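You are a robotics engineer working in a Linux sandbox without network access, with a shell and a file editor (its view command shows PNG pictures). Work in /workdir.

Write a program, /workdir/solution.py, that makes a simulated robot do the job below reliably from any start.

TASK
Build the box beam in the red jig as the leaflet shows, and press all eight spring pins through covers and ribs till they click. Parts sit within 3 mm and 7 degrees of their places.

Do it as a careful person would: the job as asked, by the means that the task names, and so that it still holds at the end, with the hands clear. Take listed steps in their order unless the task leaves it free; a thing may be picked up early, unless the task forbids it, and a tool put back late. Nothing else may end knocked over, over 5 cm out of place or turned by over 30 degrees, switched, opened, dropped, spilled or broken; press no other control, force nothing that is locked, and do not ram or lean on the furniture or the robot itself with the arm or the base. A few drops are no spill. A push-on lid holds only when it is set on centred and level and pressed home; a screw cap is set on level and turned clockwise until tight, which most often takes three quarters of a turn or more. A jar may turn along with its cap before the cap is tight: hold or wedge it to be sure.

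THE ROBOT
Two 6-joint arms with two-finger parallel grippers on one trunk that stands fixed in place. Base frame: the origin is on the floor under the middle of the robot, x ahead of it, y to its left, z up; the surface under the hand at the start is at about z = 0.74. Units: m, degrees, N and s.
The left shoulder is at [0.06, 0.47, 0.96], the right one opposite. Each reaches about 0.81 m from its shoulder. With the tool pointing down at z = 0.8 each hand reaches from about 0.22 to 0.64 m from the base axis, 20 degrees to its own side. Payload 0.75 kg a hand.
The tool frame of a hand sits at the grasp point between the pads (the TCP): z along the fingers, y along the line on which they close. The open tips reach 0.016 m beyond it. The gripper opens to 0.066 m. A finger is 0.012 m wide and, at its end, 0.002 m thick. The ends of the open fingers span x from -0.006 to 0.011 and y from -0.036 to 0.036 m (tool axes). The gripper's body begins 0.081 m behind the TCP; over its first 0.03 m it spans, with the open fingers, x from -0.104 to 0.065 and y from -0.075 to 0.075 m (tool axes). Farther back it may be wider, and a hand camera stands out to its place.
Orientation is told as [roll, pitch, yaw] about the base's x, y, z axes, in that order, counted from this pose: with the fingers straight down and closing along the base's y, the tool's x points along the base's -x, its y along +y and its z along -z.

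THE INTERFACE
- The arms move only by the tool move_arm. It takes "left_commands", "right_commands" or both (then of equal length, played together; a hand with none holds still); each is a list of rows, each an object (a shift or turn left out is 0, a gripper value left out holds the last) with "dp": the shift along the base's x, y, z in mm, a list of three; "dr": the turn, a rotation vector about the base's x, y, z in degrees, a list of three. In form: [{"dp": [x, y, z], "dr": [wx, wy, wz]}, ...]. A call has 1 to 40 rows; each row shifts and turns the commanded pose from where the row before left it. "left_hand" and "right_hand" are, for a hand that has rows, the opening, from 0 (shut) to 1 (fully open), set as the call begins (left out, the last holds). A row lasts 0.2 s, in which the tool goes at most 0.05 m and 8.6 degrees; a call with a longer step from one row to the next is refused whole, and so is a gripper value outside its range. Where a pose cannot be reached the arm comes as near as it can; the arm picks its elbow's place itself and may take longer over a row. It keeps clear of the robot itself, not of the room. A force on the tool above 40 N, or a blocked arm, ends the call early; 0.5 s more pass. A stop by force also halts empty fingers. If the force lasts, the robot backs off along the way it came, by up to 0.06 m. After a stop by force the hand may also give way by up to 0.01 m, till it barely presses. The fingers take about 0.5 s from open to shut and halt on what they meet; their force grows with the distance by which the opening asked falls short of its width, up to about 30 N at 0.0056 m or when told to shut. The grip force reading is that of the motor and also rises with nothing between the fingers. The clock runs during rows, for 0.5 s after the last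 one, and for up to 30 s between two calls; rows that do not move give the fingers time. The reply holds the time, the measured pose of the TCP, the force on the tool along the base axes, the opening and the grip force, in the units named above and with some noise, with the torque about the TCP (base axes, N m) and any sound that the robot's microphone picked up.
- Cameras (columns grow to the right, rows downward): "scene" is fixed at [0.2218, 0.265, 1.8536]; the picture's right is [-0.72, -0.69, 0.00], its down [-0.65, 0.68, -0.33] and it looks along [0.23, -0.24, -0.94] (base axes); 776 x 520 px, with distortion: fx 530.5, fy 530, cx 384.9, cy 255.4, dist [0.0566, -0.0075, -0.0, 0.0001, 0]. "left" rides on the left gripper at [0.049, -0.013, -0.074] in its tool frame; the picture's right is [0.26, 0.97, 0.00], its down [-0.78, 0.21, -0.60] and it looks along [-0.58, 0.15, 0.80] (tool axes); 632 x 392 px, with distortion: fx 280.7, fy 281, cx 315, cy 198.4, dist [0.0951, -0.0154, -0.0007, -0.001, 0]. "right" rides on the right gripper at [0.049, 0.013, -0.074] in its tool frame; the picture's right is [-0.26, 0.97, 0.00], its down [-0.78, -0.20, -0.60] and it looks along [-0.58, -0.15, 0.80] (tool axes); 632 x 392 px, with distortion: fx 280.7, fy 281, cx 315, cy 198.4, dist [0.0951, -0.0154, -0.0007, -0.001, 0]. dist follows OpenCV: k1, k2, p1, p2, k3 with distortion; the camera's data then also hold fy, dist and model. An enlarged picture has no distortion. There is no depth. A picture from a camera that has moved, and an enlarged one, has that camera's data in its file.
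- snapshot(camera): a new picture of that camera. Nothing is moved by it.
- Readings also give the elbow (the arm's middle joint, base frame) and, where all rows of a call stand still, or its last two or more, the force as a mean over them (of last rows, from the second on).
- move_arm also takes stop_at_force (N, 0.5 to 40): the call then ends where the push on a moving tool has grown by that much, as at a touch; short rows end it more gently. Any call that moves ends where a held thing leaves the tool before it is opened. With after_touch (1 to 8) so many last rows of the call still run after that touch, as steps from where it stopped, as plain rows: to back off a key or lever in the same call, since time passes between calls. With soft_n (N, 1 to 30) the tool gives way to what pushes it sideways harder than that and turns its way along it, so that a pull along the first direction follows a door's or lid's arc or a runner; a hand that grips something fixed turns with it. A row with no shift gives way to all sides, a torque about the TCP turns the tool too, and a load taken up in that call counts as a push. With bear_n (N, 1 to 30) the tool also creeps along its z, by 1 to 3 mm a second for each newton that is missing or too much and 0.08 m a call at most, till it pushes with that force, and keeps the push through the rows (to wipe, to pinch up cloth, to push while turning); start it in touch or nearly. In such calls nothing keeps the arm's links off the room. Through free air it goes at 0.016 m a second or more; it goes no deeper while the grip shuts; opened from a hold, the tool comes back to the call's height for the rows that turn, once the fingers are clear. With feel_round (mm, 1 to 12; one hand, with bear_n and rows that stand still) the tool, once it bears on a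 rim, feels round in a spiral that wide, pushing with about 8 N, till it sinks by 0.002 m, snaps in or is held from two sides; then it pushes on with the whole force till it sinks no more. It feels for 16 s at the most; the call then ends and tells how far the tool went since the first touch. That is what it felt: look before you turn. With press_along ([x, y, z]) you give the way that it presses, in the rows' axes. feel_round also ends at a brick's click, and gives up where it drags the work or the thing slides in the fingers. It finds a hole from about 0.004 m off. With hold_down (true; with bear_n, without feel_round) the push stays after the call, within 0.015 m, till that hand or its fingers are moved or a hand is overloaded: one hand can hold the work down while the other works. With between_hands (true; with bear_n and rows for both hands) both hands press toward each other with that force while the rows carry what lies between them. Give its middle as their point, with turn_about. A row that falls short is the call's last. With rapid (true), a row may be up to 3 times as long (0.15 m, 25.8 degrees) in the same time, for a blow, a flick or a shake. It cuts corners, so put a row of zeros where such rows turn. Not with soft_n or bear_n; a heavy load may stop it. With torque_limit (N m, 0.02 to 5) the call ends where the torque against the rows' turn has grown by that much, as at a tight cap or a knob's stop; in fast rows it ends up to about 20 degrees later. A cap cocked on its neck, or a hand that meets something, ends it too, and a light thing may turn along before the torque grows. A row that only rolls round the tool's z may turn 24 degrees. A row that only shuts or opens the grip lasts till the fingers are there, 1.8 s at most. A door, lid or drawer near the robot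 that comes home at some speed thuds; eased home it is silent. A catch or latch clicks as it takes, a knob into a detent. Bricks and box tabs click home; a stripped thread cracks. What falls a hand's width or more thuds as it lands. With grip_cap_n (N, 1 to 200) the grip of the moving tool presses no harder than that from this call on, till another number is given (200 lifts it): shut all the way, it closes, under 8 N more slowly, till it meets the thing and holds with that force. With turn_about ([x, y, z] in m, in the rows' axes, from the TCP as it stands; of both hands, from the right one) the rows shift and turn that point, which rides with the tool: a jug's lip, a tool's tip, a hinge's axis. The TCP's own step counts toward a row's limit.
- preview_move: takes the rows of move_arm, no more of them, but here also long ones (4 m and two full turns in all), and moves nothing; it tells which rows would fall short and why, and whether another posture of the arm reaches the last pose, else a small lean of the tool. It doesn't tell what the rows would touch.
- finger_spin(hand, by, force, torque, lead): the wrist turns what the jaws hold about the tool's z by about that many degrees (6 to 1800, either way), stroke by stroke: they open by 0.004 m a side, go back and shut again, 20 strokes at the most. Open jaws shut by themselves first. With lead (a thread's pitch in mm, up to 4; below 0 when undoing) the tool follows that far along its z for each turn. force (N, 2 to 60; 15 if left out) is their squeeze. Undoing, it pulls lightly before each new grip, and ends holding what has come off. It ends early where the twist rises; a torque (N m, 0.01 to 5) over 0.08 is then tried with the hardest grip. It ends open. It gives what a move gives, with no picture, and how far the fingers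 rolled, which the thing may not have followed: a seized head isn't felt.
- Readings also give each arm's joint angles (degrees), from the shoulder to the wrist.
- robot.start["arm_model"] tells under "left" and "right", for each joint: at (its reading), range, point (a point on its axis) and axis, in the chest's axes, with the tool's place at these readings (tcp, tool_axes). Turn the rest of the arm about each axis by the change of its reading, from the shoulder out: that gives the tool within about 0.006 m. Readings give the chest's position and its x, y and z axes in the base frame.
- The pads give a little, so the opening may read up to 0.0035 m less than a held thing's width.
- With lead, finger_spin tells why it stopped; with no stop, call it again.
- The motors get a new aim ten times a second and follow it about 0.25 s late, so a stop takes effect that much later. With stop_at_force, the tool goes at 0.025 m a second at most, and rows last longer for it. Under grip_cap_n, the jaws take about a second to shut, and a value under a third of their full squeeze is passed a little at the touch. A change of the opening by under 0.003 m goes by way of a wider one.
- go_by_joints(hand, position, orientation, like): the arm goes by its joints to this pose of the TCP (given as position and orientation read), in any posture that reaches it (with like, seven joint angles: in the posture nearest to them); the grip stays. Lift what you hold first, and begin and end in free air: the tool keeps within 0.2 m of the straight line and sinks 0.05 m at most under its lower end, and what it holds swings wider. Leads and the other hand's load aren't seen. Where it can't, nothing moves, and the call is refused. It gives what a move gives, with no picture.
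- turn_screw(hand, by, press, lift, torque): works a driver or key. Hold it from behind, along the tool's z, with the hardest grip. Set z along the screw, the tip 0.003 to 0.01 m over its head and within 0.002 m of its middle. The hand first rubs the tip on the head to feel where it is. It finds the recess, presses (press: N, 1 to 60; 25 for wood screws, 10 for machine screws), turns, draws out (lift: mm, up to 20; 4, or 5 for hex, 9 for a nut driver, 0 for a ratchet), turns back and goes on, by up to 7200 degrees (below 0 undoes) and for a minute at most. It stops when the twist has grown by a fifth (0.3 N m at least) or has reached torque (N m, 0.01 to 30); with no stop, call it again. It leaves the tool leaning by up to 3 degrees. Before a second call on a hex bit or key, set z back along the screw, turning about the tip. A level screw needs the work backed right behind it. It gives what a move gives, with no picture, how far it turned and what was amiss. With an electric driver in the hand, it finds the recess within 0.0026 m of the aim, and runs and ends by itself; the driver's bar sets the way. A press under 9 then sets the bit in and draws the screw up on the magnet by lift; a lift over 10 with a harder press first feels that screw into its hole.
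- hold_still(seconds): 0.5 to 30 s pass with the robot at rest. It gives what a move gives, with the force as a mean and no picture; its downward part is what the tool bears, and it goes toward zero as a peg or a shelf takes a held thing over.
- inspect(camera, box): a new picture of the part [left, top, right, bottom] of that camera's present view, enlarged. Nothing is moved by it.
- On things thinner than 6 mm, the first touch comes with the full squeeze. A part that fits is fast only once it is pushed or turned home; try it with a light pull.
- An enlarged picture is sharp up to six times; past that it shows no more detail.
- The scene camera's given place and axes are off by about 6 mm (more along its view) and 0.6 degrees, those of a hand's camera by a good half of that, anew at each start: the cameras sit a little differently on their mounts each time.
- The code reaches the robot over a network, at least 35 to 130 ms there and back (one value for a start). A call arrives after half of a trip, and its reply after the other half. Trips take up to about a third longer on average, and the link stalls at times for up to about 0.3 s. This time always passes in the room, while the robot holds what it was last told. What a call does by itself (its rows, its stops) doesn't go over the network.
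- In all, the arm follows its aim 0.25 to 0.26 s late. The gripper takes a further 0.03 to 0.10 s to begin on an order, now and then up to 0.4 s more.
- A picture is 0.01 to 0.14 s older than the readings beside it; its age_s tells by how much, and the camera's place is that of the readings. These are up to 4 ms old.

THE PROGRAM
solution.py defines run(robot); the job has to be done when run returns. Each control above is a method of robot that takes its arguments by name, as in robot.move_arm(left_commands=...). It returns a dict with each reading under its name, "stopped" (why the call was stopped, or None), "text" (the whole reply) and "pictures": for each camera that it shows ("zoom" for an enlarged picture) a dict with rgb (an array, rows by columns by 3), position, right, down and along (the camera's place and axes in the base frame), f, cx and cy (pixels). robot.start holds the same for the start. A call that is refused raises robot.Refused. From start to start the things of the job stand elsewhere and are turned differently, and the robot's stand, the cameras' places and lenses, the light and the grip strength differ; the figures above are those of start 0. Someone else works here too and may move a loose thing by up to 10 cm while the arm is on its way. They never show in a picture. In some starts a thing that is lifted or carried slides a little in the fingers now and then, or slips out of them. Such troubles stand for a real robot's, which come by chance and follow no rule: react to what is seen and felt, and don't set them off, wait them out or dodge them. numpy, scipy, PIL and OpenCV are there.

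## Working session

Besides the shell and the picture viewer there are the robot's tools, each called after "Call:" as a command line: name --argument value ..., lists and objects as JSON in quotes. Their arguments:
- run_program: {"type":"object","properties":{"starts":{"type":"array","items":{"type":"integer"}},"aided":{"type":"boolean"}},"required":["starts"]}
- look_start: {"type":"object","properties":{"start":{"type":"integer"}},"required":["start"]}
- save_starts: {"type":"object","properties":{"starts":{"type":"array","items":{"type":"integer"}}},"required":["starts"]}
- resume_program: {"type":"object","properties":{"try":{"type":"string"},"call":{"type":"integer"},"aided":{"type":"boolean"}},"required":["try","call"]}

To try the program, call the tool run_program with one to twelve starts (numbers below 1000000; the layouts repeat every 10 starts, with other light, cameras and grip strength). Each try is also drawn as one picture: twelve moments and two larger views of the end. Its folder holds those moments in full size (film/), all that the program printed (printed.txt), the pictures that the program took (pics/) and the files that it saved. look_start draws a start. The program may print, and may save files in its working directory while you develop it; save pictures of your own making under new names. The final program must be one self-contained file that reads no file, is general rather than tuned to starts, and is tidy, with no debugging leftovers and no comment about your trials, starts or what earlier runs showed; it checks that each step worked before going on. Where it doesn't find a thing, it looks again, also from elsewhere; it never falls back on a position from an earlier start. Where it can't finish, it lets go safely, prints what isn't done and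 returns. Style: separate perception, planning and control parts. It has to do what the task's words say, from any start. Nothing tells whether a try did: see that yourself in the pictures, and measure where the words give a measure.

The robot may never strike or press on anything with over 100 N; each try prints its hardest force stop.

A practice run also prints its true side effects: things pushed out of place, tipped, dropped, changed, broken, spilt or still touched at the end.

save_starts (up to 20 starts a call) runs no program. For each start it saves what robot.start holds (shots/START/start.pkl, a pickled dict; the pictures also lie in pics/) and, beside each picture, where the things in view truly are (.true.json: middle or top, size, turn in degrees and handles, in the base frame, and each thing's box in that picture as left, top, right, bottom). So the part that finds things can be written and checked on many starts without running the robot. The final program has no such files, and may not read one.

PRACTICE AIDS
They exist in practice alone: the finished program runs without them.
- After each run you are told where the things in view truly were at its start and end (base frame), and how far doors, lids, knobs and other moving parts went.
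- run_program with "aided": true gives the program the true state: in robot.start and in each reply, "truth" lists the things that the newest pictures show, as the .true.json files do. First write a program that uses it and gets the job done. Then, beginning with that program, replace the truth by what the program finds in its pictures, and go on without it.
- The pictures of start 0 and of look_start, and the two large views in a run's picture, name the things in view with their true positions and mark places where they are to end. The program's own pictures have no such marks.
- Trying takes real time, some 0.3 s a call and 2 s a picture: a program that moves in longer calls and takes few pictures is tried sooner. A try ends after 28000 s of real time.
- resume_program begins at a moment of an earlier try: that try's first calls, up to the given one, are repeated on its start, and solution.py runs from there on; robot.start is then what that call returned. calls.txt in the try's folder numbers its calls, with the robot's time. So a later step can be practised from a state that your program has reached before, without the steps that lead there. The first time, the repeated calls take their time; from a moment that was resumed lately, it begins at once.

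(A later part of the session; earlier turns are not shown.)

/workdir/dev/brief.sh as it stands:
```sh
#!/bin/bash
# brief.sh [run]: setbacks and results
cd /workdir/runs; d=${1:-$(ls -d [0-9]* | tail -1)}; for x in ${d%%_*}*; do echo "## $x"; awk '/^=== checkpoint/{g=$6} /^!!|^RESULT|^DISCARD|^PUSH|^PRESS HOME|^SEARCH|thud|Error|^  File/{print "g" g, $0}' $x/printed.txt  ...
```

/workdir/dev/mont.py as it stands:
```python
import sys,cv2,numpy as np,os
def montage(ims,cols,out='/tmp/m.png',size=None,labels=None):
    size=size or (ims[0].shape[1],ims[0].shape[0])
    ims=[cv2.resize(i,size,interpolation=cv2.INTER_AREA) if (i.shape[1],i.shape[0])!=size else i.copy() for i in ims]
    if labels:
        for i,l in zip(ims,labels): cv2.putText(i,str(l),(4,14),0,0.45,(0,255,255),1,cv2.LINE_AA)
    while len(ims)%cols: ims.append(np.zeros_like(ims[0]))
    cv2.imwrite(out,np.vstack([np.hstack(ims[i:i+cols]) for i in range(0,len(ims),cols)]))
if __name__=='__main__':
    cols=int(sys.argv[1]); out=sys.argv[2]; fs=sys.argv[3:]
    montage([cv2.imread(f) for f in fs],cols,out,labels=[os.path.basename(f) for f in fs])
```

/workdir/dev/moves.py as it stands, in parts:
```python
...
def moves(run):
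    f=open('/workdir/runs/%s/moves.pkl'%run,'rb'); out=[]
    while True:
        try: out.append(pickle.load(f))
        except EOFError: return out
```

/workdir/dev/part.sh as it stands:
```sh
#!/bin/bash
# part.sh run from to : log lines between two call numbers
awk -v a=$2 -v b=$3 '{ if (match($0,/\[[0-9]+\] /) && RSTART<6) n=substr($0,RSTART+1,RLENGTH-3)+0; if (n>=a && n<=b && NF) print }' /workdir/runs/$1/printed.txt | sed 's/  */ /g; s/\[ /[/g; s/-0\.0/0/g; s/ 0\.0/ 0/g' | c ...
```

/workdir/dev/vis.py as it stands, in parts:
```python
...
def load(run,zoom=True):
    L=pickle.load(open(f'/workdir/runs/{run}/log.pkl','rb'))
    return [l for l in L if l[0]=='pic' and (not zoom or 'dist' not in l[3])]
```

```bash
cd /workdir; dev/brief.sh 038
```

```text
## 038_start22
g0) PUSH pin [583. -354. 747.] by right t0L way [2. -16. 0.]
g0) PUSH pin [586. -352. 746.] by right t0H way [2. -16. 0.]
g0) PUSH pin [584. -362. 746.] by right t0H way [-6. 15. 0.]
g0) PUSH pin [586. -360. 746.] by right t0H way [7. -25. 0.]
g0) PUSH pin [588. -383. 746.] by right t0L way [-19. -56. 0.]
g9) !! [408] the right arm's move ended early: stopped in row 9 (right hand): the held thing left the tool
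g9) PUSH pin [588. -383. 746.] by right t0H way [-2. -59. 0.]
g9) !! [453] the cover doesn't get past the near wall, 8 mm short
g9) !! [469] the cover doesn't get past the near wall, 8 mm short
g11) !! [527] the pin is not where it was
g14) !! [655] the fingers shut to 18 mm on the pin
g17) PUSH pin [588. -383. 746.] by right t12L way [26. 29. 0.]
g18) RESULT 18 calls 854 real 1767
## 038_start23
g SEARCH ['cover']
g7) !! [318] the baffle has slid in the fingers
g7) !! [320] the baffle is not seen in the fingers
g7) DISCARD baffle
g7) SEARCH ['baffle', 'cover']
g7) !! [378] no baffle is to be seen
g7) SEARCH ['baffle', 'cover']
g7) !! [425] no baffle is to be seen
g7) SEARCH ['baffle', 'cover']
g7) !! [472] no baffle is to be seen
g7) SEARCH ['baffle', 'cover']
g7) !! [519] no baffle is to be seen
g7) SEARCH ['baffle', 'cover']
g7) !! [565] no baffle is to be seen
g7) SEARCH ['baffle', 'cover']
g7) !! [612] no baffle is to be seen
g7) SEARCH ['baffle', 'cover']
g7) !! [659] no baffle is to be seen
g7) RESULT 7 calls 660 real 1339
## 038_start27
g16) !! [755] the right arm's move ended early: stopped in row 1 (right hand): the force on the tool passed its limit at 40 N 
g16) !! [776] the right arm's move ended early: stopped in row 1 (right hand): the force on the tool passed its limit at 40 N 
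g16) PUSH pin [782. -429. 746.] by right t55L way [-33. -21. 0.]
g16) PUSH pin [784. -429. 746.] by right t55L way [-33. -21. 0.]
g16) !! [798] the fingers don't get down beside the pin, 3 mm short
g17) PUSH pin [782. -429. 746.] by right t43H way [-26. -3. 0.]
g17) PUSH pin [785. -430. 746.] by right t43H way [-26. -4. 0.]
g17) !! [847] the right arm's move ended early: out of reach
g17) PUSH pin [782. -429. 746.] by right t43H way [-23. -12. 0.]
g17) PUSH pin [785. -430. 746.] by right t49L way [-23. -12. 0.]
g17) !! [869] the right arm's move ended early: out of reach
g17) PUSH pin [782. -429. 746.] by right t43H way [-26. -3. 0.]
g17) PUSH pin [785. -430. 746.] by right t43H way [-39. -4. 0.]
g17) !! [891] the right arm's move ended early: out of reach
g17) PUSH pin [782. -429. 746.] by right t55L way [-32. -49. 0.]
g17) PUSH pin [784. -429. 746.] by right t43L way [-20. -34. 0.]
g17) !! [914] the fingers don't get down beside the pin, 4 mm short
g17) PUSH pin [782. -429. 746.] by right t43H way [-16. -20. 0.]
g17) PUSH pin [785. -429. 746.] by right t49L way [-2. 39. 0.]
g17) !! [960] the fingers shut to 3 mm on the pin
g17) PUSH pin [803. -403. 746.] by right t55L way [14. 8. 0.]
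g17) PUSH pin [805. -403. 746.] by right t55L way [-5. 15. 0.]
g17) PUSH pin [803. -398. 746.] by right t55L way [15. 7. 0.]
g17) PUSH pin [804. -398. 746.] by right t55L way [-4. 16. 0.]
g17) PUSH pin [804. -392. 746.] by right t49H way [-4. -15. 0.]
g17) PUSH pin [807. -392. 746.] by right t55L way [5. -15. 0.]
g17) PUSH pin [806. -393. 746.] by right t49L way [1. 16. 0.]
g17) PUSH pin [807. -393. 746.] by right t55L way [12. -10. 0.]
g17) PUSH pin [811. -389. 746.] by right t55L way [10. -13. 0.]
g17) PUSH pin [813. -389. 746.] by right t49H way [10. -13. 0.]
g17) PUSH pin [811. -389. 746.] by right t55L way [10. -13. 0.]
g17) !! [1095] no hand gets at the pin
g17) PUSH pin [811. -389. 746.] by right t55L way [10. -13. 0.]
g17) !! [1111] no hand gets at the pin
g17) PUSH pin [811. -389. 746.] by right t55L way [10. -13. 0.]
g17) PUSH pin [812. -389. 746.] by right t49H way [10. -13. 0.]
g17) PUSH pin [811. -389. 746.] by right t55L way [10. -13. 0.]
g17) PUSH pin [813. -389. 746.] by right t49H way [10. -13. 0.]
g17) PUSH pin [811. -389. 746.] by right t55L way [10. -13. 0.]
g17) !! [1175] no hand gets at the pin
g17) RESULT 17 calls 1177 real 2144
## 038_start29
g4) !! [195] the fingers shut to 2 mm on the rib
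g4) !! [217] the rib is not seen in the fingers
g4) !! [218] the left arm's move ended early: stopped in row 1 (left hand): the held thing left the tool
g4) PUSH rib [707. 125. 749.] by left t43L way [-56. -18. 0.]
g4) PUSH rib [707. 127. 748.] by left t37L way [-13. -10. 0.]
g4) PUSH rib [706. 119. 749.] by left t37L way [-53. -26. 0.]
g4) PUSH rib [706. 120. 748.] by left t43L way [-53. -26. 0.]
g4) PUSH rib [702. 112. 749.] by left t37L way [-31. -24. 0.]
g4) PUSH rib [702. 114. 748.] by left t37L way [-31. -24. 0.]
g4) !! [285] the fingers don't get down beside the rib, 10 mm short
g4) PUSH rib [704. 111. 749.] by left t37L way [-21. -33. 0.]
g4) PUSH rib [704. 113. 748.] by left t37L way [-21. -33. 0.]
g4) PUSH rib [697. 91. 749.] by left t43L way [14. -7. 0.]
g4) PUSH rib [696. 93. 748.] by left t49L way [-7. -14. 0.]
g4) PUSH rib [685. 80. 749.] by left t37L way [-4. -26. 0.]
g4) !! [347] the rib is not where it was
g4) SEARCH ['rib']
g4) PUSH rib [692. 83. 749.] by left t43H way [-13. -23. 0.]
g4) PUSH rib [691. 82. 748.] by left t43H way [-13. -23. 0.]
g4) SEARCH ['rib']
g4) !! [390] no hand gets at the rib
g4) SEARCH ['rib']
g4) !! [406] no hand gets at the rib
g4) SEARCH ['rib']
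g4) !! [422] no hand gets at the rib
g4) RESULT 4 calls 424 real 1146
```

```bash
cd /workdir; dev/part.sh 038_start29 180 260 200 | grep -v 'seen_pl'
```

```text
 [180] step h0 [1.3 1.2 7.9] rot 1.2
 [181] grip 38 -> 38.1 force 0
 [182] glide [0.5 -0.8 -2.1 -0.3 0.3 0.1]
 [185] look_at [554. -24. 771.] from [-72. -107. 127.]
 [185] set #0 0.54/0.50 0.55/0.50 d [0.2 -0.5 0.1 -0.4 0.1 -0.2] TRUE[-1.6 -1.8 0.1]
=== checkpoint call 185 (goal 4) t=479 cpu=54
PICK rib [708. 131. 759.] by left t47L o36 w18 sk[30 0] cost 4.6 final False
 [190] recognise 0.48/0.39 n278 d [0.2 1.3 -0.6 0 0 0.4] TRUE[0 -1.6 -0.6]
 [190] recognise 0.26/0.15 n237 d [-0.2 1.6 -0.5 0 -0.2 0.4] TRUE[-0.4 -1.2 -0.5]
 [191] glide [-1.4 -0.4 -0.7 0.1 0.1 -0.5]
 [192] step h4 [0.7 1.4 4.2] rot 0.6
 [193] step h0 [1.6 1.4 0.9] rot 0.4
 [194] grip 0 -> 1.6 force 22.8
 [195] grip 36 -> 35.6 force 0
!! [195] the fingers shut to 2 mm on the rib
the fingers shut to 2 mm on the rib
 [196] glide [0.0 1.3 -2.0 0.5 0.1 0.3]
SURVEY baf[596 248 779] baf[597 288 779] baf[597 328 779] rib[705 121 749] cov[435 -237 748] cov[325 -218 748] pin[694 -195 747] pin[674 -446 747] pin[351 -376 746] pin[427 -394 746] pin[346 47 746] p
PICK rib [705. 121. 749.] by left t42L o56 w38 sk[15 0] cost 10.5 final False
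 [211] recognise 0.60/0.52 n268 d [0.3 1.4 -0.8 0 0.1 -0.3] TRUE[0.2 -1.4 -0.8]
 [211] recognise 0.18/0.07 n273 d [-0.3 3.7 -0.1 -0.1 0.1 -0.1] TRUE[-26.7 -26.6 -0.1]
 [212] glide [1.4 1.3 0.5 -0.3 -0.2 0.4]
 [213] step h4 [1.1 1.4 5.7] rot 0.8
 [214] step h0 [-0.6 0.4 0] rot 0.6
 [215] grip 0 -> 37.7 force 23.3
 [216] glide [-0.3 0.8 -1.9 0.3 0.4 0.2]
 [217] hold #2 0.13/0.05 0.23/0.06 0.37/0.29 d [1.0 -0.5 -32.4 -1.8 -5.1 0.9] TRUE[2.3 -2.0 0.6]
!! [217] the rib is not seen in the fingers
the rib is not seen in the fingers
 [218] move_arm: stopped in row 1 (left hand): the held thing left the tool; the commanded pose is now the measured one
!! [218] the left arm's move ended early: stopped in row 1 (left hand): the held thing left the tool; the commanded pose is now the measured one
the left arm's move ended early: stopped in row 1 (left hand): the held thing left the tool; the commanded pose is now the measured one
 [219] glide [6.0 -2.8 17.5 -0.9 -1.4 0.1]
SURVEY baf[596 248 779] baf[597 288 779] baf[597 328 779] rib[707 125 749] cov[435 -237 748] cov[325 -218 748] pin[694 -195 747] pin[674 -446 746] pin[351 -376 746] pin[427 -394 746] pin[346 47 746] p
PUSH rib [707. 125. 749.] by left t43L way [-56. -18. 0.]
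 [235] recognise 0.52/0.44 n272 d [0.4 1.7 -1.1 0.1 0 0] TRUE[0.4 -1.4 -1.0]
 [235] recognise 0.19/0.07 n276 d [0.5 4.2 -0.3 0 0 -0.5] TRUE[-17.3 -32.6 -0.3]
PUSH rib [707. 127. 748.] by left t37L way [-13. -10. 0.]
 [237] recognise 0.61/0.52 n235 d [0.2 -0.4 -0.5 0 0 0.1] TRUE[0.6 -1.8 -1.5]
 [237] recognise 0.14/0.04 n300 d [0.3 1.5 -0.1 0 0 -0.1] TRUE[-16.9 -33.6 -1.1]
 [238] glide [0.1 -0.5 -0.4 0 -0.1 -0.2]
 [239] step h4 [-0.9 -0.8 2.5] rot 0.9
 [240] step h0 [-0.6 -0.8 0.2] rot 0.7
 [241] glide [1.9 2.2 0.3 0 -0.2 0]
 [242] step h0 [-0.6 0.1 0.4] rot 0.2
 [243] glide [-0.4 0.2 -1.6 0 0.2 0.1]
SURVEY baf[596 248 779] baf[597 288 779] baf[597 328 779] rib[706 119 749] cov[435 -237 748] cov[325 -218 748] pin[694 -195 747] pin[674 -446 746] pin[351 -376 746] pin[427 -394 746] pin[346 47 746] p
PUSH rib [706. 119. 749.] by left t37L way [-53. -26. 0.]
 [258] recognise 0.55/0.46 n260 d [0.2 1.6 -0.8 0.2 0 0.1] TRUE[0.7 -1.6 -0.8]
 [258] recognise 0.19/0.08 n258 d [-0.4 4.0 -0.4 0 0 0.2] TRUE[-12.4 -35.1 -0.4]
PUSH rib [706. 120. 748.] by left t43L way [-53. -26. 0.]
 [260] recognise 0.56/0.48 n280 d [0.3 -0.1 -0.4 0.1 0 0] TRUE[1.0 -1.6 -1.1]
 [260] recognise 0.19/0.08 n280 d [-0.1 1.9 -0.2 0 0 0.4] TRUE[-11.7 -35.6 -1.0]
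```

```bash
cd /workdir/runs/038_start29; ls v19* v2[0-4]*; head -3 printed.txt | cut -c1-700
```

```text
v190.jpg
v211.jpg
v217.jpg
v235.jpg
v237.jpg
lea[854 -17 873] jig[554   9 751] pin[ 582 -271  748] rac[597 288 751] baf[596 248 779] baf[597 288 779] baf[597 328 779] cha[429   4 763] rib[554 399 759] rib[337 250 759] rib[441 417 759] rib[708 131 759] cov[ 435 -237  748] cov[ 325 -218  748] pin[ 694 -195  747] pin[ 674 -446  746] pin[ 351 -376  746] pin[ 427 -394  747] pin[346  47 747] pin[646 -64 746] pin[ 647 -230  746] pin[494 -44 747]
=== checkpoint call 47 (goal 0) t=141 cpu=13
PICK pin [646. -64. 746.] by right t37L o24 w12 sk[  0 -14] cost 6.8 final False
```

```bash
cd /workdir/runs/038_start29; python3 ../../dev/mont.py 2 /tmp/m.png v190.jpg v211.jpg v217.jpg v235.jpg; python3 -c "
import cv2; a=cv2.imread('/tmp/m.png'); cv2.imwrite('/tmp/m.png',cv2.resize(a,None,fx=0.7,fy=0.7,interpolation=cv2.INTER_AREA))"
```

```text
(no output)
```

View /tmp/m.png

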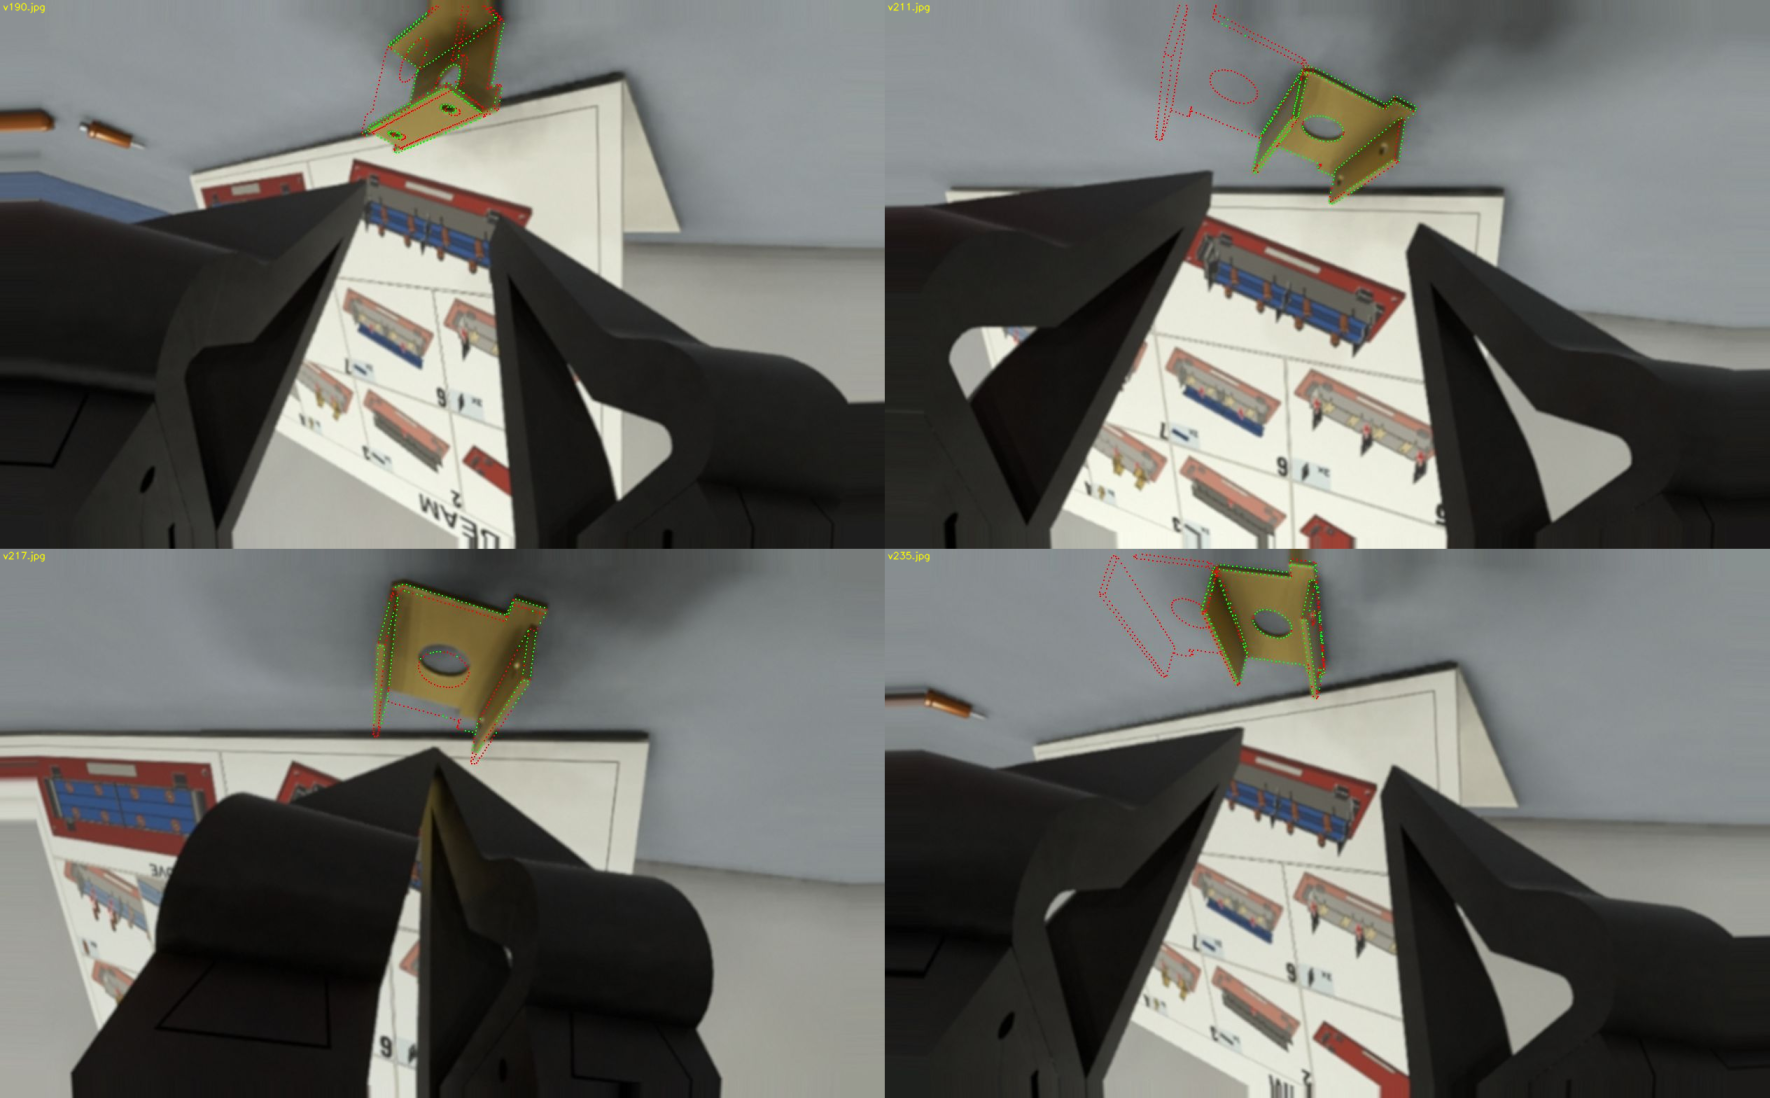

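```bash
cd /workdir; dev/part.sh 038_start27 745 800 200 | grep -v 'seen_pl' | cut -c1-190; grep -h "^PICK rib\|^PICK cover" runs/03[2-9]*/printed.txt | grep -v 'sk\[0 0\]\|sk0' | cut -c1-100
```

```text
 [745] press 11 at [565.3 -123.9 826.3] F [0.1 -0.2 10.0] w 12.9
 [746] move_arm: heard: snap
 [746] press 14 at [564.9 -124.5 822.4] F [1.9 2.5 14.3] w 12.9
 [747] press 0 at [564.8 -124.1 822.4] F [0.2 0.8 -2.3] w 12.9
 [748] grip 16 -> 15.7 force 0.1
 [749] glide [0.2 -1.3 0 -0.3 -0.2 0]
=== checkpoint call 749 (goal 16) t=1561 cpu=115
PICK pin [710. -306. 746.] by right t26L o32 w12 sk[0 26] cost 4.9 final False
 [751] recognise 0.51/0.45 n110 d [1.2 -0.2 -0.1 0.1 0 1.3]
 [751] recognise 0.33/0.17 n109 d [1.5 -0.7 0.1 -0.4 -0.1 -0.7]
 [752] glide [1.0 0 1.1 -0.2 -0.1 -0.1]
 [753] step h10 [1.4 0.2 11.0] rot 0.9
 [754] step h0 [1.8 0.3 6.0] rot 1.2
 [755] move_arm: stopped in row 1 (right hand): the force on the tool passed its limit at 40 N (the readings are from after the stop); the commanded pose is now the measured one
!! [755] the right arm's move ended early: stopped in row 1 (right hand): the force on the tool passed its limit at 40 N (the readings are from after the stop)
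the right arm's move ended early: stopped in row 1 (right hand): the force on the tool passed its limit at 40 N (the readings are from after the stop); the commanded pose is now the measured
 [756] glide [5.3 2.4 13.7 0.7 -1.3 -0.2]
SURVEY pin[782 -429 746] pin[711 -306 746]
PICK pin [711. -306. 746.] by right t28H o32 w12 sk[0 26] cost 4.8 final False
 [772] recognise 0.50/0.41 n97 d [0 0 0.1 0 0 2.3]
 [772] recognise 0.37/0.23 n94 d [2.5 0.3 0.1 -0.3 -0.1 2.0]
 [773] glide [1.9 -0.9 1.7 -0.1 -0.5 -0.1]
 [774] step h10 [1.1 -0.2 9.0] rot 0.9
 [775] step h0 [0.9 -0.4 5.6] rot 1.3
 [776] move_arm: stopped in row 1 (right hand): the force on the tool passed its limit at 40 N (the readings are from after the stop); the commanded pose is now the measured one
!! [776] the right arm's move ended early: stopped in row 1 (right hand): the force on the tool passed its limit at 40 N (the readings are from after the stop)
the right arm's move ended early: stopped in row 1 (right hand): the force on the tool passed its limit at 40 N (the readings are from after the stop); the commanded pose is now the measured
 [777] glide [7.5 0.3 18.5 0.3 -1.9 -0.3]
SURVEY pin[782 -429 746] pin[711 -306 746]
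PUSH pin [782. -429. 746.] by right t55L way [-33. -21. 0.]
 [793] recognise 0.53/0.44 n108 d [2.4 -0.3 -0.6 0 0 0] TRUE[4.4 1.0 -0.1]
 [793] recognise 0.34/0.21 n103 d [5.6 0.2 1.0 -1.1 -0.7 10.6] TRUE[7.1 -6.1 1.0]
PUSH pin [784. -429. 746.] by right t55L way [-33. -21. 0.]
 [795] recognise 0.61/0.54 n100 d [1.5 -0.3 -0.5 -0.3 -0.2 -0.4] TRUE[5.7 0.6 -0.6]
 [795] recognise 0.35/0.21 n92 d [4.7 -0.5 0.8 -0.8 -0.5 8.9] TRUE[8.2 -6.1 1.0]
 [796] glide [-0.8 -1.9 -0.7 -0.2 0.2 -0.2]
 [797] step h4 [-0.4 -1.6 4.4] rot 0.4
 [798] step h0 [-0.3 0.2 3.3] rot 0.4
!! [798] the fingers don't get down beside the pin, 3 mm short
the fingers don't get down beside the pin, 3 mm short
 [799] glide [-0.2 -0.7 -1.9 -0.2 -0.1 -0.2]
SURVEY pin[782 -429 746] pin[711 -306 746]
PICK pin [711. -306. 746.] by right t41H o30 w12 sk[-24 14] cost 5.0 final False
PICK cover [628. -82. 749.] by right t52L o41 w15 sk-24 cost 5.1 final False
PICK rib [656. 199. 759.] by left t25L o44 w18 sk15 cost 3.2 final False
PICK rib [463. 404. 749.] by left t37L o66.0 w49 sk[-30   0] cost 5.8 final False
PICK rib [708. 131. 759.] by left t47L o36 w18 sk[30  0] cost 4.6 final False
PICK rib [705. 121. 749.] by left t42L o56 w38 sk[15  0] cost 10.5 final False
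```

```bash
cd /workdir; head -12 runs/038_start23/printed.txt | cut -c1-600;  dev/part.sh 038_start23 290 335 200 | cut -c1-190
```

```text
SEARCH ['cover']
lea[791 -44 873] jig[505  12 751] pin[ 537 -267  749] rac[543 292 750] baf[544 252 779] baf[543 292 779] baf[543 332 779] cha[371 102 763] rib[395 306 759] rib[645 112 759] rib[672 201 759] rib[644 325 759] cov[ 421 -281  748] cov[271 -61 748] pin[ 663 -325  746] pin[ 334 -258  746] pin[ 410 -165  746] pin[ 294 -327  746] pin[ 627 -191  746] pin[ 752 -325  746] pin[ 326 -165  746] pin[411 -81 746]
=== checkpoint call 52 (goal 0) t=154 cpu=13
PICK channel [371. 102. 763.] by left t24H o66.0 w54 sk[0 0] cost 1.0 final True
   [57] recognise 0.69/0.57 n487 d [-0.6 0.7 -0.7 0.5 0.6 0.1] TRUE[-0.6 2.0 -1.0]
   [58] glide [-0.6 -0.4 -0.3 -0.2 0.2 -0.2]
   [59] step h4 [0.1 -0.3 3.7] rot 0.4
   [60] step h0 [-0.3 0.2 0.1] rot 0.7
   [61] grip 0 -> 54.0 force 23.9
   [62] glide [0.8 -1.4 -0.6 -0.2 -0.1 0.1]
   [63] hold #0 0.69/0.62 0.69/0.62 d [0.2 -0.3 0.4 -0.2 -0.2 0.1] TRUE[-0.4 2.1 -0.2]
BUILD IN channel [0. 0. 0.] by left t26H bend 38
 [292] glide [-0.5 -1.4 0.3 -0.2 -0.2 0.2]
 [293] hand_over 0.71/0.40 n172 d [2.0 1.2 -0.1 0 0 -0.7] TRUE[1.8 3.8 -0.7]
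 [294] glide [0.1 -0.6 0.3 0 -0.1 0]
 [296] grip 0 -> 1.1 force 23.9
 [297] grip 18 -> 18.6 force 0
 [298] glide [-0.8 -1.9 1.1 -0.2 -0.2 -0.3]
 [301] hold #0 0.72/0.49 0.73/0.50 d [0.2 0 0 0.1 0.1 0] TRUE[0.8 4.9 -0.2]
BUILD IN baffle [-128. 0. 2.] by right t52L bend 85
 [304] hold #0 0.66/0.41 0.66/0.41 d [0.2 0.1 0.1 0.1 -0.1 0.1] TRUE[4.0 1.4 -0.5]
 [304] seen_place 0.48/0.41 n32 d [-0.3 -0.6 -0.4 0 0 0]
 [307] seen_place 0.56/0.50 n113 d [0.0 -0.4 0.3 0 0 0]
 [310] look_across 0.77/0.63 n367 d [-1.8 -1.0 -0.5 0 -0.1 -0.1] TRUE[1.9 1.1 0.7]
 [311] glide [-1.9 -1.2 -3.5 -0.4 0.6 0]
 [312] step h51 [-0.5 -1.2 51.1] rot 0.9
 [313] step h47 [-0.3 0.6 45.9] rot 1.1
 [314] hold #0 0.64/0.40 0.65/0.41 d [0.2 0 0.1 0 -0.1 -0.1] TRUE[3.6 2.0 -0.5]
 [314] seen_place 0.47/0.26 n88 d [-0.1 -0.6 -0.3 -0.1 -0.1 0]
 [315] step h36 [2.1 0.4 37.4] rot 0.6
 [316] step h19 [2.5 2.6 26.3] rot 0.7
 [317] press 5 at [493.2 -112.4 844.0] F [-2.6 -1.8 7.4] w 1.4
 [318] hold #1 0.52/0.29 0.61/0.43 d [-2.5 -4.0 -0.4 -2.3 1.2 -5.0] TRUE[2.3 0.1 -0.9]
!! [318] the baffle has slid in the fingers
the baffle has slid in the fingers
 [319] glide [-0.5 -0.2 -1.6 -0.2 0.1 0.3]
 [320] hold #1 0.45/0.37 0.67/0.19 d [2.4 1.0 0.3 2.6 -4.2 -1.8] TRUE[2.3 -1.8 -0.1]
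!! [320] the baffle is not seen in the fingers
DISCARD baffle
 [323] step h66 [0.6 -1.5 64.7] rot 0.6
 [324] step h59 [-1.6 -2.0 56.4] rot 0.9
 [325] step h52 [-0.4 0 52.5] rot 0.8
 [326] step h45 [6.7 -0.3 48.3] rot 1.2
 [327] step h38 [3.3 -1.3 39.9] rot 1.5
 [328] step h31 [4.1 -0.3 33.7] rot 1.6
 [329] step h24 [7.3 -0.3 28.9] rot 2.4
 [330] grip 22 -> 22.1 force 0.1
 [331] glide [-2.0 -0.1 -3.3 -0.3 0.4 0.2]
SEARCH ['baffle', 'cover']
```

```bash
cd /workdir; cat > /tmp/mv.py <<'E'
import sys,pickle,numpy as np
np.set_printoptions(precision=1,suppress=True,linewidth=170)
f=open('/workdir/runs/%s/moves.pkl'%sys.argv[1],'rb'); a,b=int(sys.argv[2]),int(sys.argv[3])
while True:
    try: m=pickle.load(f)
    except EOFError: break
    if a<=m['n']<=b: print(m['n'],m['side'][0],m['who'],'cmd',m['commands'][-1][:3,3],'F',m['F'],'lag',m['aim']-m['q'],'q',m['q'])
E
python3 /tmp/mv.py 038_start27 752 756; python3 /tmp/mv.py 038_start27 773 776;  python3 /tmp/mv.py 038_start27 796 799; dev/part.sh 038_start27 799 850 150 | grep -v 'seen_pl\|recognise 0.[123]' | cut -c1-150; grep -n "^ *7[5-9][0-9]\b" runs/038_start27/calls.txt | head -3; head -5 runs/038_start27/calls.txt
```

```text
752 r sweep cmd [ 712.2 -322.3  783.3] F [-15.1  -4.1   4.4] lag [-0.1 -0.5 -0.5  0.  -0.6 -0.1] q [ 13.7  62.8  44.6  -3.6  48.3 100.4]
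753 r nudge cmd [ 708.8 -323.3  770.5] F [2.  0.1 4.3] lag [-0.2 -0.6  0.4  0.1 -0.7 -0.2] q [ 13.7  63.   46.   -3.7  46.  100.7]
754 r nudge cmd [ 707.3 -323.9  757.7] F [ 3.2  0.9 14.2] lag [-0.2 -0.1  0.8  0.  -1.2  0.1] q [ 13.7  63.4  46.3  -3.8  44.9 100.6]
755 r grip cmd [ 707.3 -323.9  757.7] F [-9.2 -2.9  2.3] lag [0. 0. 0. 0. 0. 0.] q [ 13.7  63.2  46.8  -4.   44.2 100.1]
756 r sweep cmd [ 714.3 -319.2  836.8] F [ 2.8  0.1 -6.4] lag [-0.  -1.9  0.5 -0.1 -0.1 -0.4] q [13.7 58.3 45.5 -3.2 49.1 99.5]
773 r sweep cmd [ 711.7 -321.1  784.2] F [-8.6 -0.9  4.6] lag [ 0.1 -0.3 -0.7  0.2 -0.1 -0.1] q [ 8.5 63.1 44.7 18.8 48.8 81.3]
774 r nudge cmd [ 707.9 -320.9  771.8] F [ 2.8 -0.3  3.7] lag [ 0.1 -0.6  0.3  0.4 -0.4 -0.3] q [ 8.6 63.5 46.  19.3 46.8 80.5]
775 r nudge cmd [ 706.2 -320.9  759.7] F [-3.8 -1.2 14.1] lag [ 0.2  0.2  0.3  0.3 -0.8 -0.5] q [ 8.6 63.5 46.8 19.9 45.7 80. ]
776 r grip cmd [ 706.2 -320.9  759.7] F [-13.4  -2.    1.5] lag [0. 0. 0. 0. 0. 0.] q [ 8.6 63.4 46.9 20.  45.7 79.7]
796 r sweep cmd [ 790.7 -432.2  780.7] F [-14.   -2.6   7.9] lag [-0.1 -0.4 -1.  -0.3 -0.2  0.4] q [  7.7  69.   45.7 -53.3  22.1  99.6]
797 r nudge cmd [ 791.1 -428.8  774.5] F [-12.   -2.4   7.4] lag [ 0.2 -0.2 -1.2 -0.3 -0.   0.4] q [  7.8  70.   44.9 -53.7  22.1 100.2]
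798 r nudge cmd [ 791.5 -427.8  770.2] F [-6.4 -1.5  5.8] lag [ 0.1  0.4 -2.   0.9  0.2 -1. ] q [  7.9  70.2  44.9 -55.2  22.  101.8]
799 r sweep cmd [ 790.7 -428.8  836.9] F [19.3  4.4 -9.7] lag [ 0.1 -2.6 -0.2  0.9  0.3 -1.1] q [  8.   64.5  47.9 -50.2  23.8  96.4]
 [799] glide [-0.2 -0.7 -1.9 -0.2 -0.1 -0.2]
SURVEY pin[782 -429 746] pin[711 -306 746]
PICK pin [711. -306. 746.] by right t41H o30 w12 sk[-24 14] cost 5.0 final False
 [814] recognise 0.47/0.41 n100 d [2.4 0.3 -0.2 0.3 0 -0.4]
 [815] glide [-1.2 0.3 -1.5 0.2 0.3 0.2]
 [816] step h7 [-0.5 0.3 6.2] rot 0.5
 [817] step h0 [0.6 0.1 3.2] rot 0.4
 [818] grip 0 -> 11.9 force 3.3
 [819] grip 0 -> 11.9 force 3.8
 [820] grip 0 -> 11.2 force 25.1
 [821] glide [-0.2 -0.4 -0.5 -0.1 0.2 -0.3]
 [822] hold #1 0.28/0.19 0.44/0.37 0.44/0.38 d [0.8 3.7 -0.6 -0.5 0.2 0.2]
BUILD IN pin [-94. 16.5 30.3] by right t50L bend 87
 [825] hold #0 0.54/0.48 0.58/0.54 d [0.4 0.2 -0.2 0.3 -0.2 0]
 [826] glide [-1.2 -0.8 -1.5 -0.1 0.1 0]
 [827] step h20 [-1.5 -0.8 18.9] rot 0.7
 [828] step h16 [-0.1 -0.4 15.6] rot 0.8
 [829] hold #0 0.58/0.52 0.60/0.56 d [0.1 0 -0.1 0.1 0 0] TRUE[-26.4 0.1 14.2]
 [830] step h13 [0.1 0.2 13.6] rot 0.8
 [831] step h9 [0.8 0.2 8.6] rot 0.9
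 [832] press 4 at [533.4 -182.3 825.1] F [-2.3 -1.0 6.3] w 11.1
 [833] hold #0 0.55/0.54 0.56/0.56 d [0 0 0 0 0.1 0] TRUE[-25.2 0 6.8]
 [834] press 8 at [533.4 -182.2 823.7] F [1.1 1.4 4.9] w 11.1
 [835] press 11 at [533.3 -182.7 821.5] F [2.8 0.5 8.3] w 11.1
 [836] move_arm: heard: snap
 [836] press 14 at [532.8 -183.2 817.6] F [4.8 3.8 9.6] w 11.1
 [837] press 0 at [532.7 -183.0 816.6] F [-2.2 -1.1 -1.9] w 11.1
 [838] grip 32 -> 32.1 force 0
 [839] glide [1.8 0 0 -0.2 -0.2 0]
=== checkpoint call 839 (goal 17) t=1712 cpu=125
PUSH pin [782. -429. 746.] by right t43H way [-26. -3. 0.]
 [842] recognise 0.52/0.47 n103 d [2.5 -1.5 -0.2 0 0 1.3] TRUE[4.8 0 0.3]
PUSH pin [785. -430. 746.] by right t43H way [-26. -4. 0.]
 [845] recognise 0.52/0.44 n92 d [0.8 0.7 -0.3 0 0 -1.1] TRUE[5.2 0.5 0]
 [846] glide [4.8 1.6 19.8 0.2 -1.6 0]
 [847] move_arm: right hand out of reach, approached as far as the arm can: row 5 (row 5: joint 2 at its end (1 is at the shoulder); short by 003 m an
!! [847] the right arm's move ended early: out of reach
the right arm's move ended early: out of reach
 [848] glide [2.4 0.1 6.9 -0.2 -0.8 0.5]
SURVEY pin[782 -429 746]
PUSH pin [782. -429. 746.] by right t43H way [-23. -12. 0.]
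750:750 1567.2 s move_arm
751:751 1567.3 s snapshot
752:752 1570.4 s move_arm
1 1.3 s go_by_joints
2 9.8 s move_arm
3 11.8 s move_arm
4 12.6 s go_by_joints
5 20.9 s move_arm
```

```bash
cd /workdir; dev/part.sh 038_start22 40 130 150 | grep -v 'seen_pl\|recognise 0.[123]' | cut -c1-130 | head -70
```

```text
 [51] recognise 0.47/0.40 n86 d [0.5 1.5 0.1 -0.1 0 -0.9] TRUE[0.6 6.4 0.5]
 [52] glide [0.6 0.2 1.9 0.2 0 0.1]
 [53] step h10 [1.1 0.3 12.1] rot 0.2
 [54] step h0 [1.5 0.4 7.0] rot 1.0
 [55] grip 0 -> 11.7 force 4.5
 [56] grip 0 -> 11.7 force 4.1
 [57] grip 0 -> 10.7 force 32.4
 [58] glide [-0.7 0 -1.6 0 0.2 -0.1]
 [59] hold #1 0.41/0.30 0.60/0.57 d [-3.3 0.4 4.3 -4.1 -1.2 -3.3] TRUE[1.3 6.6 -1.9]
SET DOWN [294. -263. 745.] t33H
 [62] hold #0 0.45/0.34 0.49/0.38 0.50/0.38 d [0.0 0 0.1 0.1 0 -0.1] TRUE[2.4 3.1 -2.1]
 [63] glide [-0.5 -1.0 0.3 -0.1 -0.1 -0.1]
 [64] step h3 [0.2 -0.1 2.6] rot 0.2
 [65] step h-1 [0.2 -0.5 -1.4] rot 0.3
 [66] grip 32 -> 31.7 force 0
 [67] glide [0.6 0.3 -0.2 0.3 0.1 -0.1]
PUSH pin [583. -354. 747.] by right t0L way [2. -16. 0.]
 [69] recognise 0.68/0.61 n223 d [2.7 2.3 -0.9 0.3 0 0.3]
 [69] recognise 0.46/0.32 n83 d [3.0 2.0 0 -0.3 0.1 0.8] TRUE[2.6 6.7 0.3]
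PUSH pin [586. -352. 746.] by right t0H way [2. -16. 0.]
 [71] recognise 0.68/0.60 n232 d [-0.1 0.3 -0.1 0.2 0 -0.1]
 [71] recognise 0.56/0.49 n76 d [0.4 0.3 -0.1 -0.2 0.1 0.8] TRUE[2.7 7.1 0.1]
 [72] glide [-0.5 -0.3 -0.9 0 0.2 0]
 [73] step h4 [0.2 0.1 4.2] rot 0.6
 [74] step h0 [0.0 0 -0.5] rot 0.9
 [75] glide [0.0 3.4 0.9 0.1 -0.1 0.2]
 [76] step h0 [0.1 3.0 0.9] rot 0.4
 [77] glide [0.3 0.3 0.6 -0.1 -0.1 0.5]
SURVEY baf[544 206 779] baf[544 246 779] baf[544 286 779] cha[360 62 763] rib[352 354 759] rib[271 71 759] rib[281 248 759] rib[40
PUSH pin [584. -362. 746.] by right t0H way [-6. 15. 0.]
 [93] recognise 0.71/0.63 n347 d [0.6 -0.1 0.2 0 -0.1 -0.1]
 [93] recognise 0.44/0.30 n87 d [2.6 2.1 -0.1 -0.1 0 -0.7] TRUE[2.5 6.8 0.4]
PUSH pin [586. -360. 746.] by right t0H way [7. -25. 0.]
 [95] recognise 0.88/0.82 n141 d [-0.6 0.5 -0.2 -0.1 0 0.1]
 [95] recognise 0.56/0.38 n88 d [-0.4 0.6 -0.1 -0.1 0 1.0] TRUE[1.7 7.5 0.3]
 [96] glide [-0.8 -0.2 0.3 -0.2 0.2 -0.3]
 [97] step h4 [0.8 0 4.3] rot 0.6
 [98] step h0 [-1.0 -0.3 -0.6] rot 0.5
 [99] glide [0.7 0.4 0.5 0 -0.1 -0.1]
 [100] step h0 [0.6 0.3 0.4] rot 0.1
 [101] glide [1.7 -0.8 1.6 0.1 -0.3 0]
SURVEY baf[544 206 779] baf[544 246 779] baf[544 286 779] cha[360 62 763] rib[352 354 759] rib[271 71 759] rib[281 248 759] rib[40
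PUSH pin [588. -383. 746.] by right t0L way [-19. -56. 0.]
 [117] recognise 0.76/0.44 n195 d [1.1 0.2 0.2 0.1 0 0.1]
 [117] recognise 0.55/0.45 n93 d [2.8 4.1 -0.1 -0.3 0.1 -1.3] TRUE[3.4 8.0 0.2]
 [117] recognise 0.40/0.20 n94 d [2.8 0.9 -0.1 0.1 0 -1.4] TRUE[4.3 10.8 0.4]
PICK channel [360. 62. 763.] by left t37H o66.0 w54 sk[0 0] cost 1.5 final True
 [122] recognise 0.72/0.57 n567 d [-0.3 -1.5 -0.6 -0.1 0 0.2] TRUE[-0.9 4.2 -0.5]
 [123] glide [-0.6 0.3 0.9 0 0 -0.3]
 [124] step h4 [0.7 0.4 2.9] rot 0.5
 [125] step h0 [1.5 0.5 -0.5] rot 0.9
 [126] grip 0 -> 53.8 force 33.1
 [127] glide [0.6 -0.3 1.8 -0.2 -0.5 -0.1]
 [128] hold #0 0.68/0.61 0.68/0.63 d [-0.5 -1.1 0.8 0.2 0.5 0.1] TRUE[-0.8 4.6 -0.5]
BUILD IN channel [0. 0. 0.] by left t38H bend 35
 [130] hold #0 0.71/0.65 0.71/0.65 d [0.0 -0.2 0.1 -0.1 -0.1 0] TRUE[-1.4 5.5 -0.2]
```

```bash
cd /workdir; sed -n 1,140p src/d_kinematics.py; dev/part.sh 038_start27 945 962 150 | grep -v 'seen_pl\|recognise 0.[123]' | cut -c1-150 | tail -12
```

```text
# ======================================================================================
# PLANNING: the arms' kinematics
# ======================================================================================

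USED_JOINTS = [0, 1, 3, 4, 5, 6]
SHOULDER_STRENGTH = 8.6  # N m: against more than this a shoulder may hold and sink, but not rise


def about_y(degrees):
    c, s = np.cos(np.radians(degrees)), np.sin(np.radians(degrees))
    return np.array([[c, 0, s], [0, 1, 0], [-s, 0, c]])


def about_z(degrees):
    c, s = np.cos(np.radians(degrees)), np.sin(np.radians(degrees))
    return np.array([[c, -s, 0], [s, c, 0], [0, 0, 1]])


def read_pose(reply, side):
    rotation = Rotation.from_euler("xyz", reply[f"{side}_orientation"], degrees=True).as_matrix()
    return pose(1000 * np.array(reply[f"{side}_position"]), rotation @ POINTING_DOWN)


class Linkage:
    """An arm as its readings describe it: waist, shoulder, elbow and a wrist of three joints."""

    def __init__(self, model, chest):
        points = 1000 * (np.array(model["point"]) + chest)
        self.shoulder, self.sense = points[1], model["axis"][0][2]
        upper = points[3] - points[1]
        self.upper, self.fore = np.linalg.norm(upper), np.linalg.norm(points[5] - points[3])
        self.hand = np.linalg.norm(1000 * (np.array(model["tcp"]) + chest) - points[5])
        self.crook = np.degrees(np.arctan2(upper @ np.cross(model["axis"][1], Z), upper[2])) - model["at"][1]
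        self.limits = np.array(model["range"])[USED_JOINTS] + np.outer([2, 0.4, 2, 2, 2, 2], [1, -1])
        self.limits[2, 0] = self.crook + 6

    def chain(self, q):
        """The tool's pose, and a point on each joint's axis with that axis."""
        waist = about_z(self.sense * q[0])
        elbow = self.shoulder + self.upper * waist @ about_y(q[1] + self.crook)[:, 2]
        forearm = waist @ about_y(q[1] + q[2]) @ about_z(self.sense * q[3])
        wrist = elbow + self.fore * forearm[:, 2]
        tool = forearm @ about_y(q[4]) @ about_z(self.sense * q[5])
        points = np.array([self.shoulder, self.shoulder, elbow, wrist, wrist, wrist])
        axes = np.array([self.sense * Z, waist[:, 1], waist[:, 1],
                         self.sense * forearm[:, 2], forearm[:, 1], self.sense * tool[:, 2]])
        return pose(wrist + self.hand * tool[:, 2], tool), points, axes

    def tool(self, q):
        return self.chain(q)[0]

    def jacobian(self, q):
        """The tool's nudge for one degree of each joint."""
        tool, points, axes = self.chain(q)
        return np.vstack([np.cross(axes, tool[:3, 3] - points).T * (np.pi / 180), axes.T])

    def solve(self, tools):
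        """Joint angles for tool poses, with the elbow up and the wrist bent down; out of reach, at full stretch."""
        reach = tools[..., :3, 3] - self.hand * tools[..., :3, 2] - self.shoulder
        cosine = ((reach ** 2).sum(-1) - self.upper ** 2 - self.fore ** 2) / (2 * self.upper * self.fore)
        bend, bearing = np.arccos(np.clip(cosine, -1, 1)), np.arctan2(reach[..., 1], reach[..., 0])
        lean = (np.arctan2(np.hypot(reach[..., 0], reach[..., 1]), reach[..., 2])
                - np.arctan2(self.fore * np.sin(bend), self.upper + self.fore * np.cos(bend)))
        cb, sb, cp, sp = (f(a)[..., None] for a in (bearing, lean + bend) for f in (np.cos, np.sin))
        out = cb * tools[..., 0, :3] + sb * tools[..., 1, :3]
        across = cb * tools[..., 1, :3] - sb * tools[..., 0, :3]
        under, along = cp * out - sp * tools[..., 2, :3], sp * out + cp * tools[..., 2, :3]
        q = np.degrees(np.stack([self.sense * bearing, lean, bend, self.sense * np.arctan2(across[..., 2], under[..., 2]),
                                 np.arccos(np.clip(along[..., 2], -1, 1)),
                                 self.sense * np.arctan2(along[..., 1], -along[..., 0])], -1))
        return q + [0, -self.crook, self.crook, 0, 0, 0]

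    def blend(self, q, tool):
        """Joint angles from their coarse readings and the finer reading of the tool's pose."""
        weights = 1 / np.array([0.1, 0.1, 0.1, 0.05, 0.05, 0.05])
        rows = np.vstack([self.jacobian(q) * weights[:, None], np.eye(6) / 0.1])
        return q + np.linalg.lstsq(rows, np.r_[gap(self.tool(q), tool) * weights, np.zeros(6)], rcond=None)[0]

    def loads(self, q, payload):
        """Roughly the torque about each joint (N m) of the arm's own weight and of a payload (N)."""
        tool, points, axes = self.chain(q)
        lumps = [(5.1, points[2], 1), (3.2, points[3], 2), (4.5, (points[3] + tool[:3, 3]) / 2, 5),
                 (payload, carry(tool, 12 * Z), 5)]
        return sum(weight * (np.cross(at - points, -Z) * axes).sum(1) * (np.arange(6) <= last)
                   for weight, at, last in lumps) / 1000


class ArmModel:
    """An arm as it truly stands: its joints' zero points are off, and so is its camera's place beside the fingers."""

    ERRORS = [1.5, 1.0, 1.0, 3.0, 2.0, 3.0, 2.0, 2.0, 2.0, 0.4, 0.4, 0.4]

    def __init__(self, start, side):
        self.side = side
        self.linkage = Linkage(start["arm_model"][side], start["chest position"])
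        self.told_fingers = inverse(told_camera(start["pictures"][side])) @ read_pose(start, side)
        self.fingers = self.told_fingers
        self.errors = np.zeros(12)

    def tool(self, q, errors=None):
        errors = self.errors if errors is None else errors
        return self.linkage.tool(q + errors[:6]) @ nudged(np.eye(4), errors[6:])

    def camera(self, q, errors=None):
        return self.tool(q, errors) @ inverse(self.fingers)

    def joints(self, tools, near=None):
        q = self.linkage.solve(tools @ inverse(nudged(np.eye(4), self.errors[6:]))) - self.errors[:6]
        q[..., 5] = (q[..., 5] + 180) % 360 - 180
        if near is not None:
            q[..., 5] += 360 * np.round((near[5] - q[..., 5]) / 360)
        return q

    def outward(self, tool):
        return unit((tool[:3, 3] - self.linkage.hand * tool[:3, 2] - self.linkage.shoulder) * [1, 1, 0])

    def spare_shoulder(self, start, path, payload):
        """The path, bent outward wherever an overloaded shoulder would have to rise: there the elbow does the lifting."""
        spared = [start]
        for q in path:
            tool = self.tool(q)
            if self.linkage.loads(spared[-1], payload)[1] > SHOULDER_STRENGTH:
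                while q[1] < spared[-1][1] - 0.1 and q[2] > self.linkage.crook + 15:
                    tool = shifted(tool, 0.5 * self.outward(tool))
                    q = self.joints(tool, q)
            spared.append(q)
        return spared[1:]

    def strain(self, q):
        """A cost for postures near full stretch, near a straight wrist or near a joint's end; infinite past them."""
        bend, wrist = q[..., 2] - self.linkage.crook, q[..., 4]
        cost = (np.maximum(50 - bend, 0) / 18) ** 2 + (np.maximum(42 - wrist, 0) / 16) ** 2
        cost += (np.maximum(np.abs(q[..., 5]) - 155, 0) / 8) ** 2 + (np.maximum(np.abs(q[..., 3]) - 70, 0) / 30) ** 2
        room = np.minimum(q - self.linkage.limits[:, 0], self.linkage.limits[:, 1] - q)
        cost += np.maximum(4 - room[..., 1], 0) ** 2 / 6
        inside = (room > [2, 0.2, 2, 2, 2, 2]).all(-1)
        return np.where(inside & (bend > 17) & (wrist > 13) & (np.abs(q[..., 3]) < 120), cost, np.inf)


 [954] glide [0.6 0.2 1.0 0 -0.5 0.2]
 [955] step h4 [-0.4 -1.4 3.6] rot 0.3
 [956] step h0 [0.2 -1.2 -0.2] rot 0.2
 [957] grip 0 -> 10.2 force 6.1
 [958] grip 0 -> 10.1 force 5.9
 [959] grip 0 -> 2.9 force 10.4
 [960] grip 30 -> 29.9 force 0.1
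!! [960] the fingers shut to 3 mm on the pin
the fingers shut to 3 mm on the pin
 [961] glide [-1.1 0.7 -1.8 0.1 0.3 0]
SURVEY pin[803 -403 746]
PUSH pin [803. -403. 746.] by right t55L way [14. 8. 0.]
```

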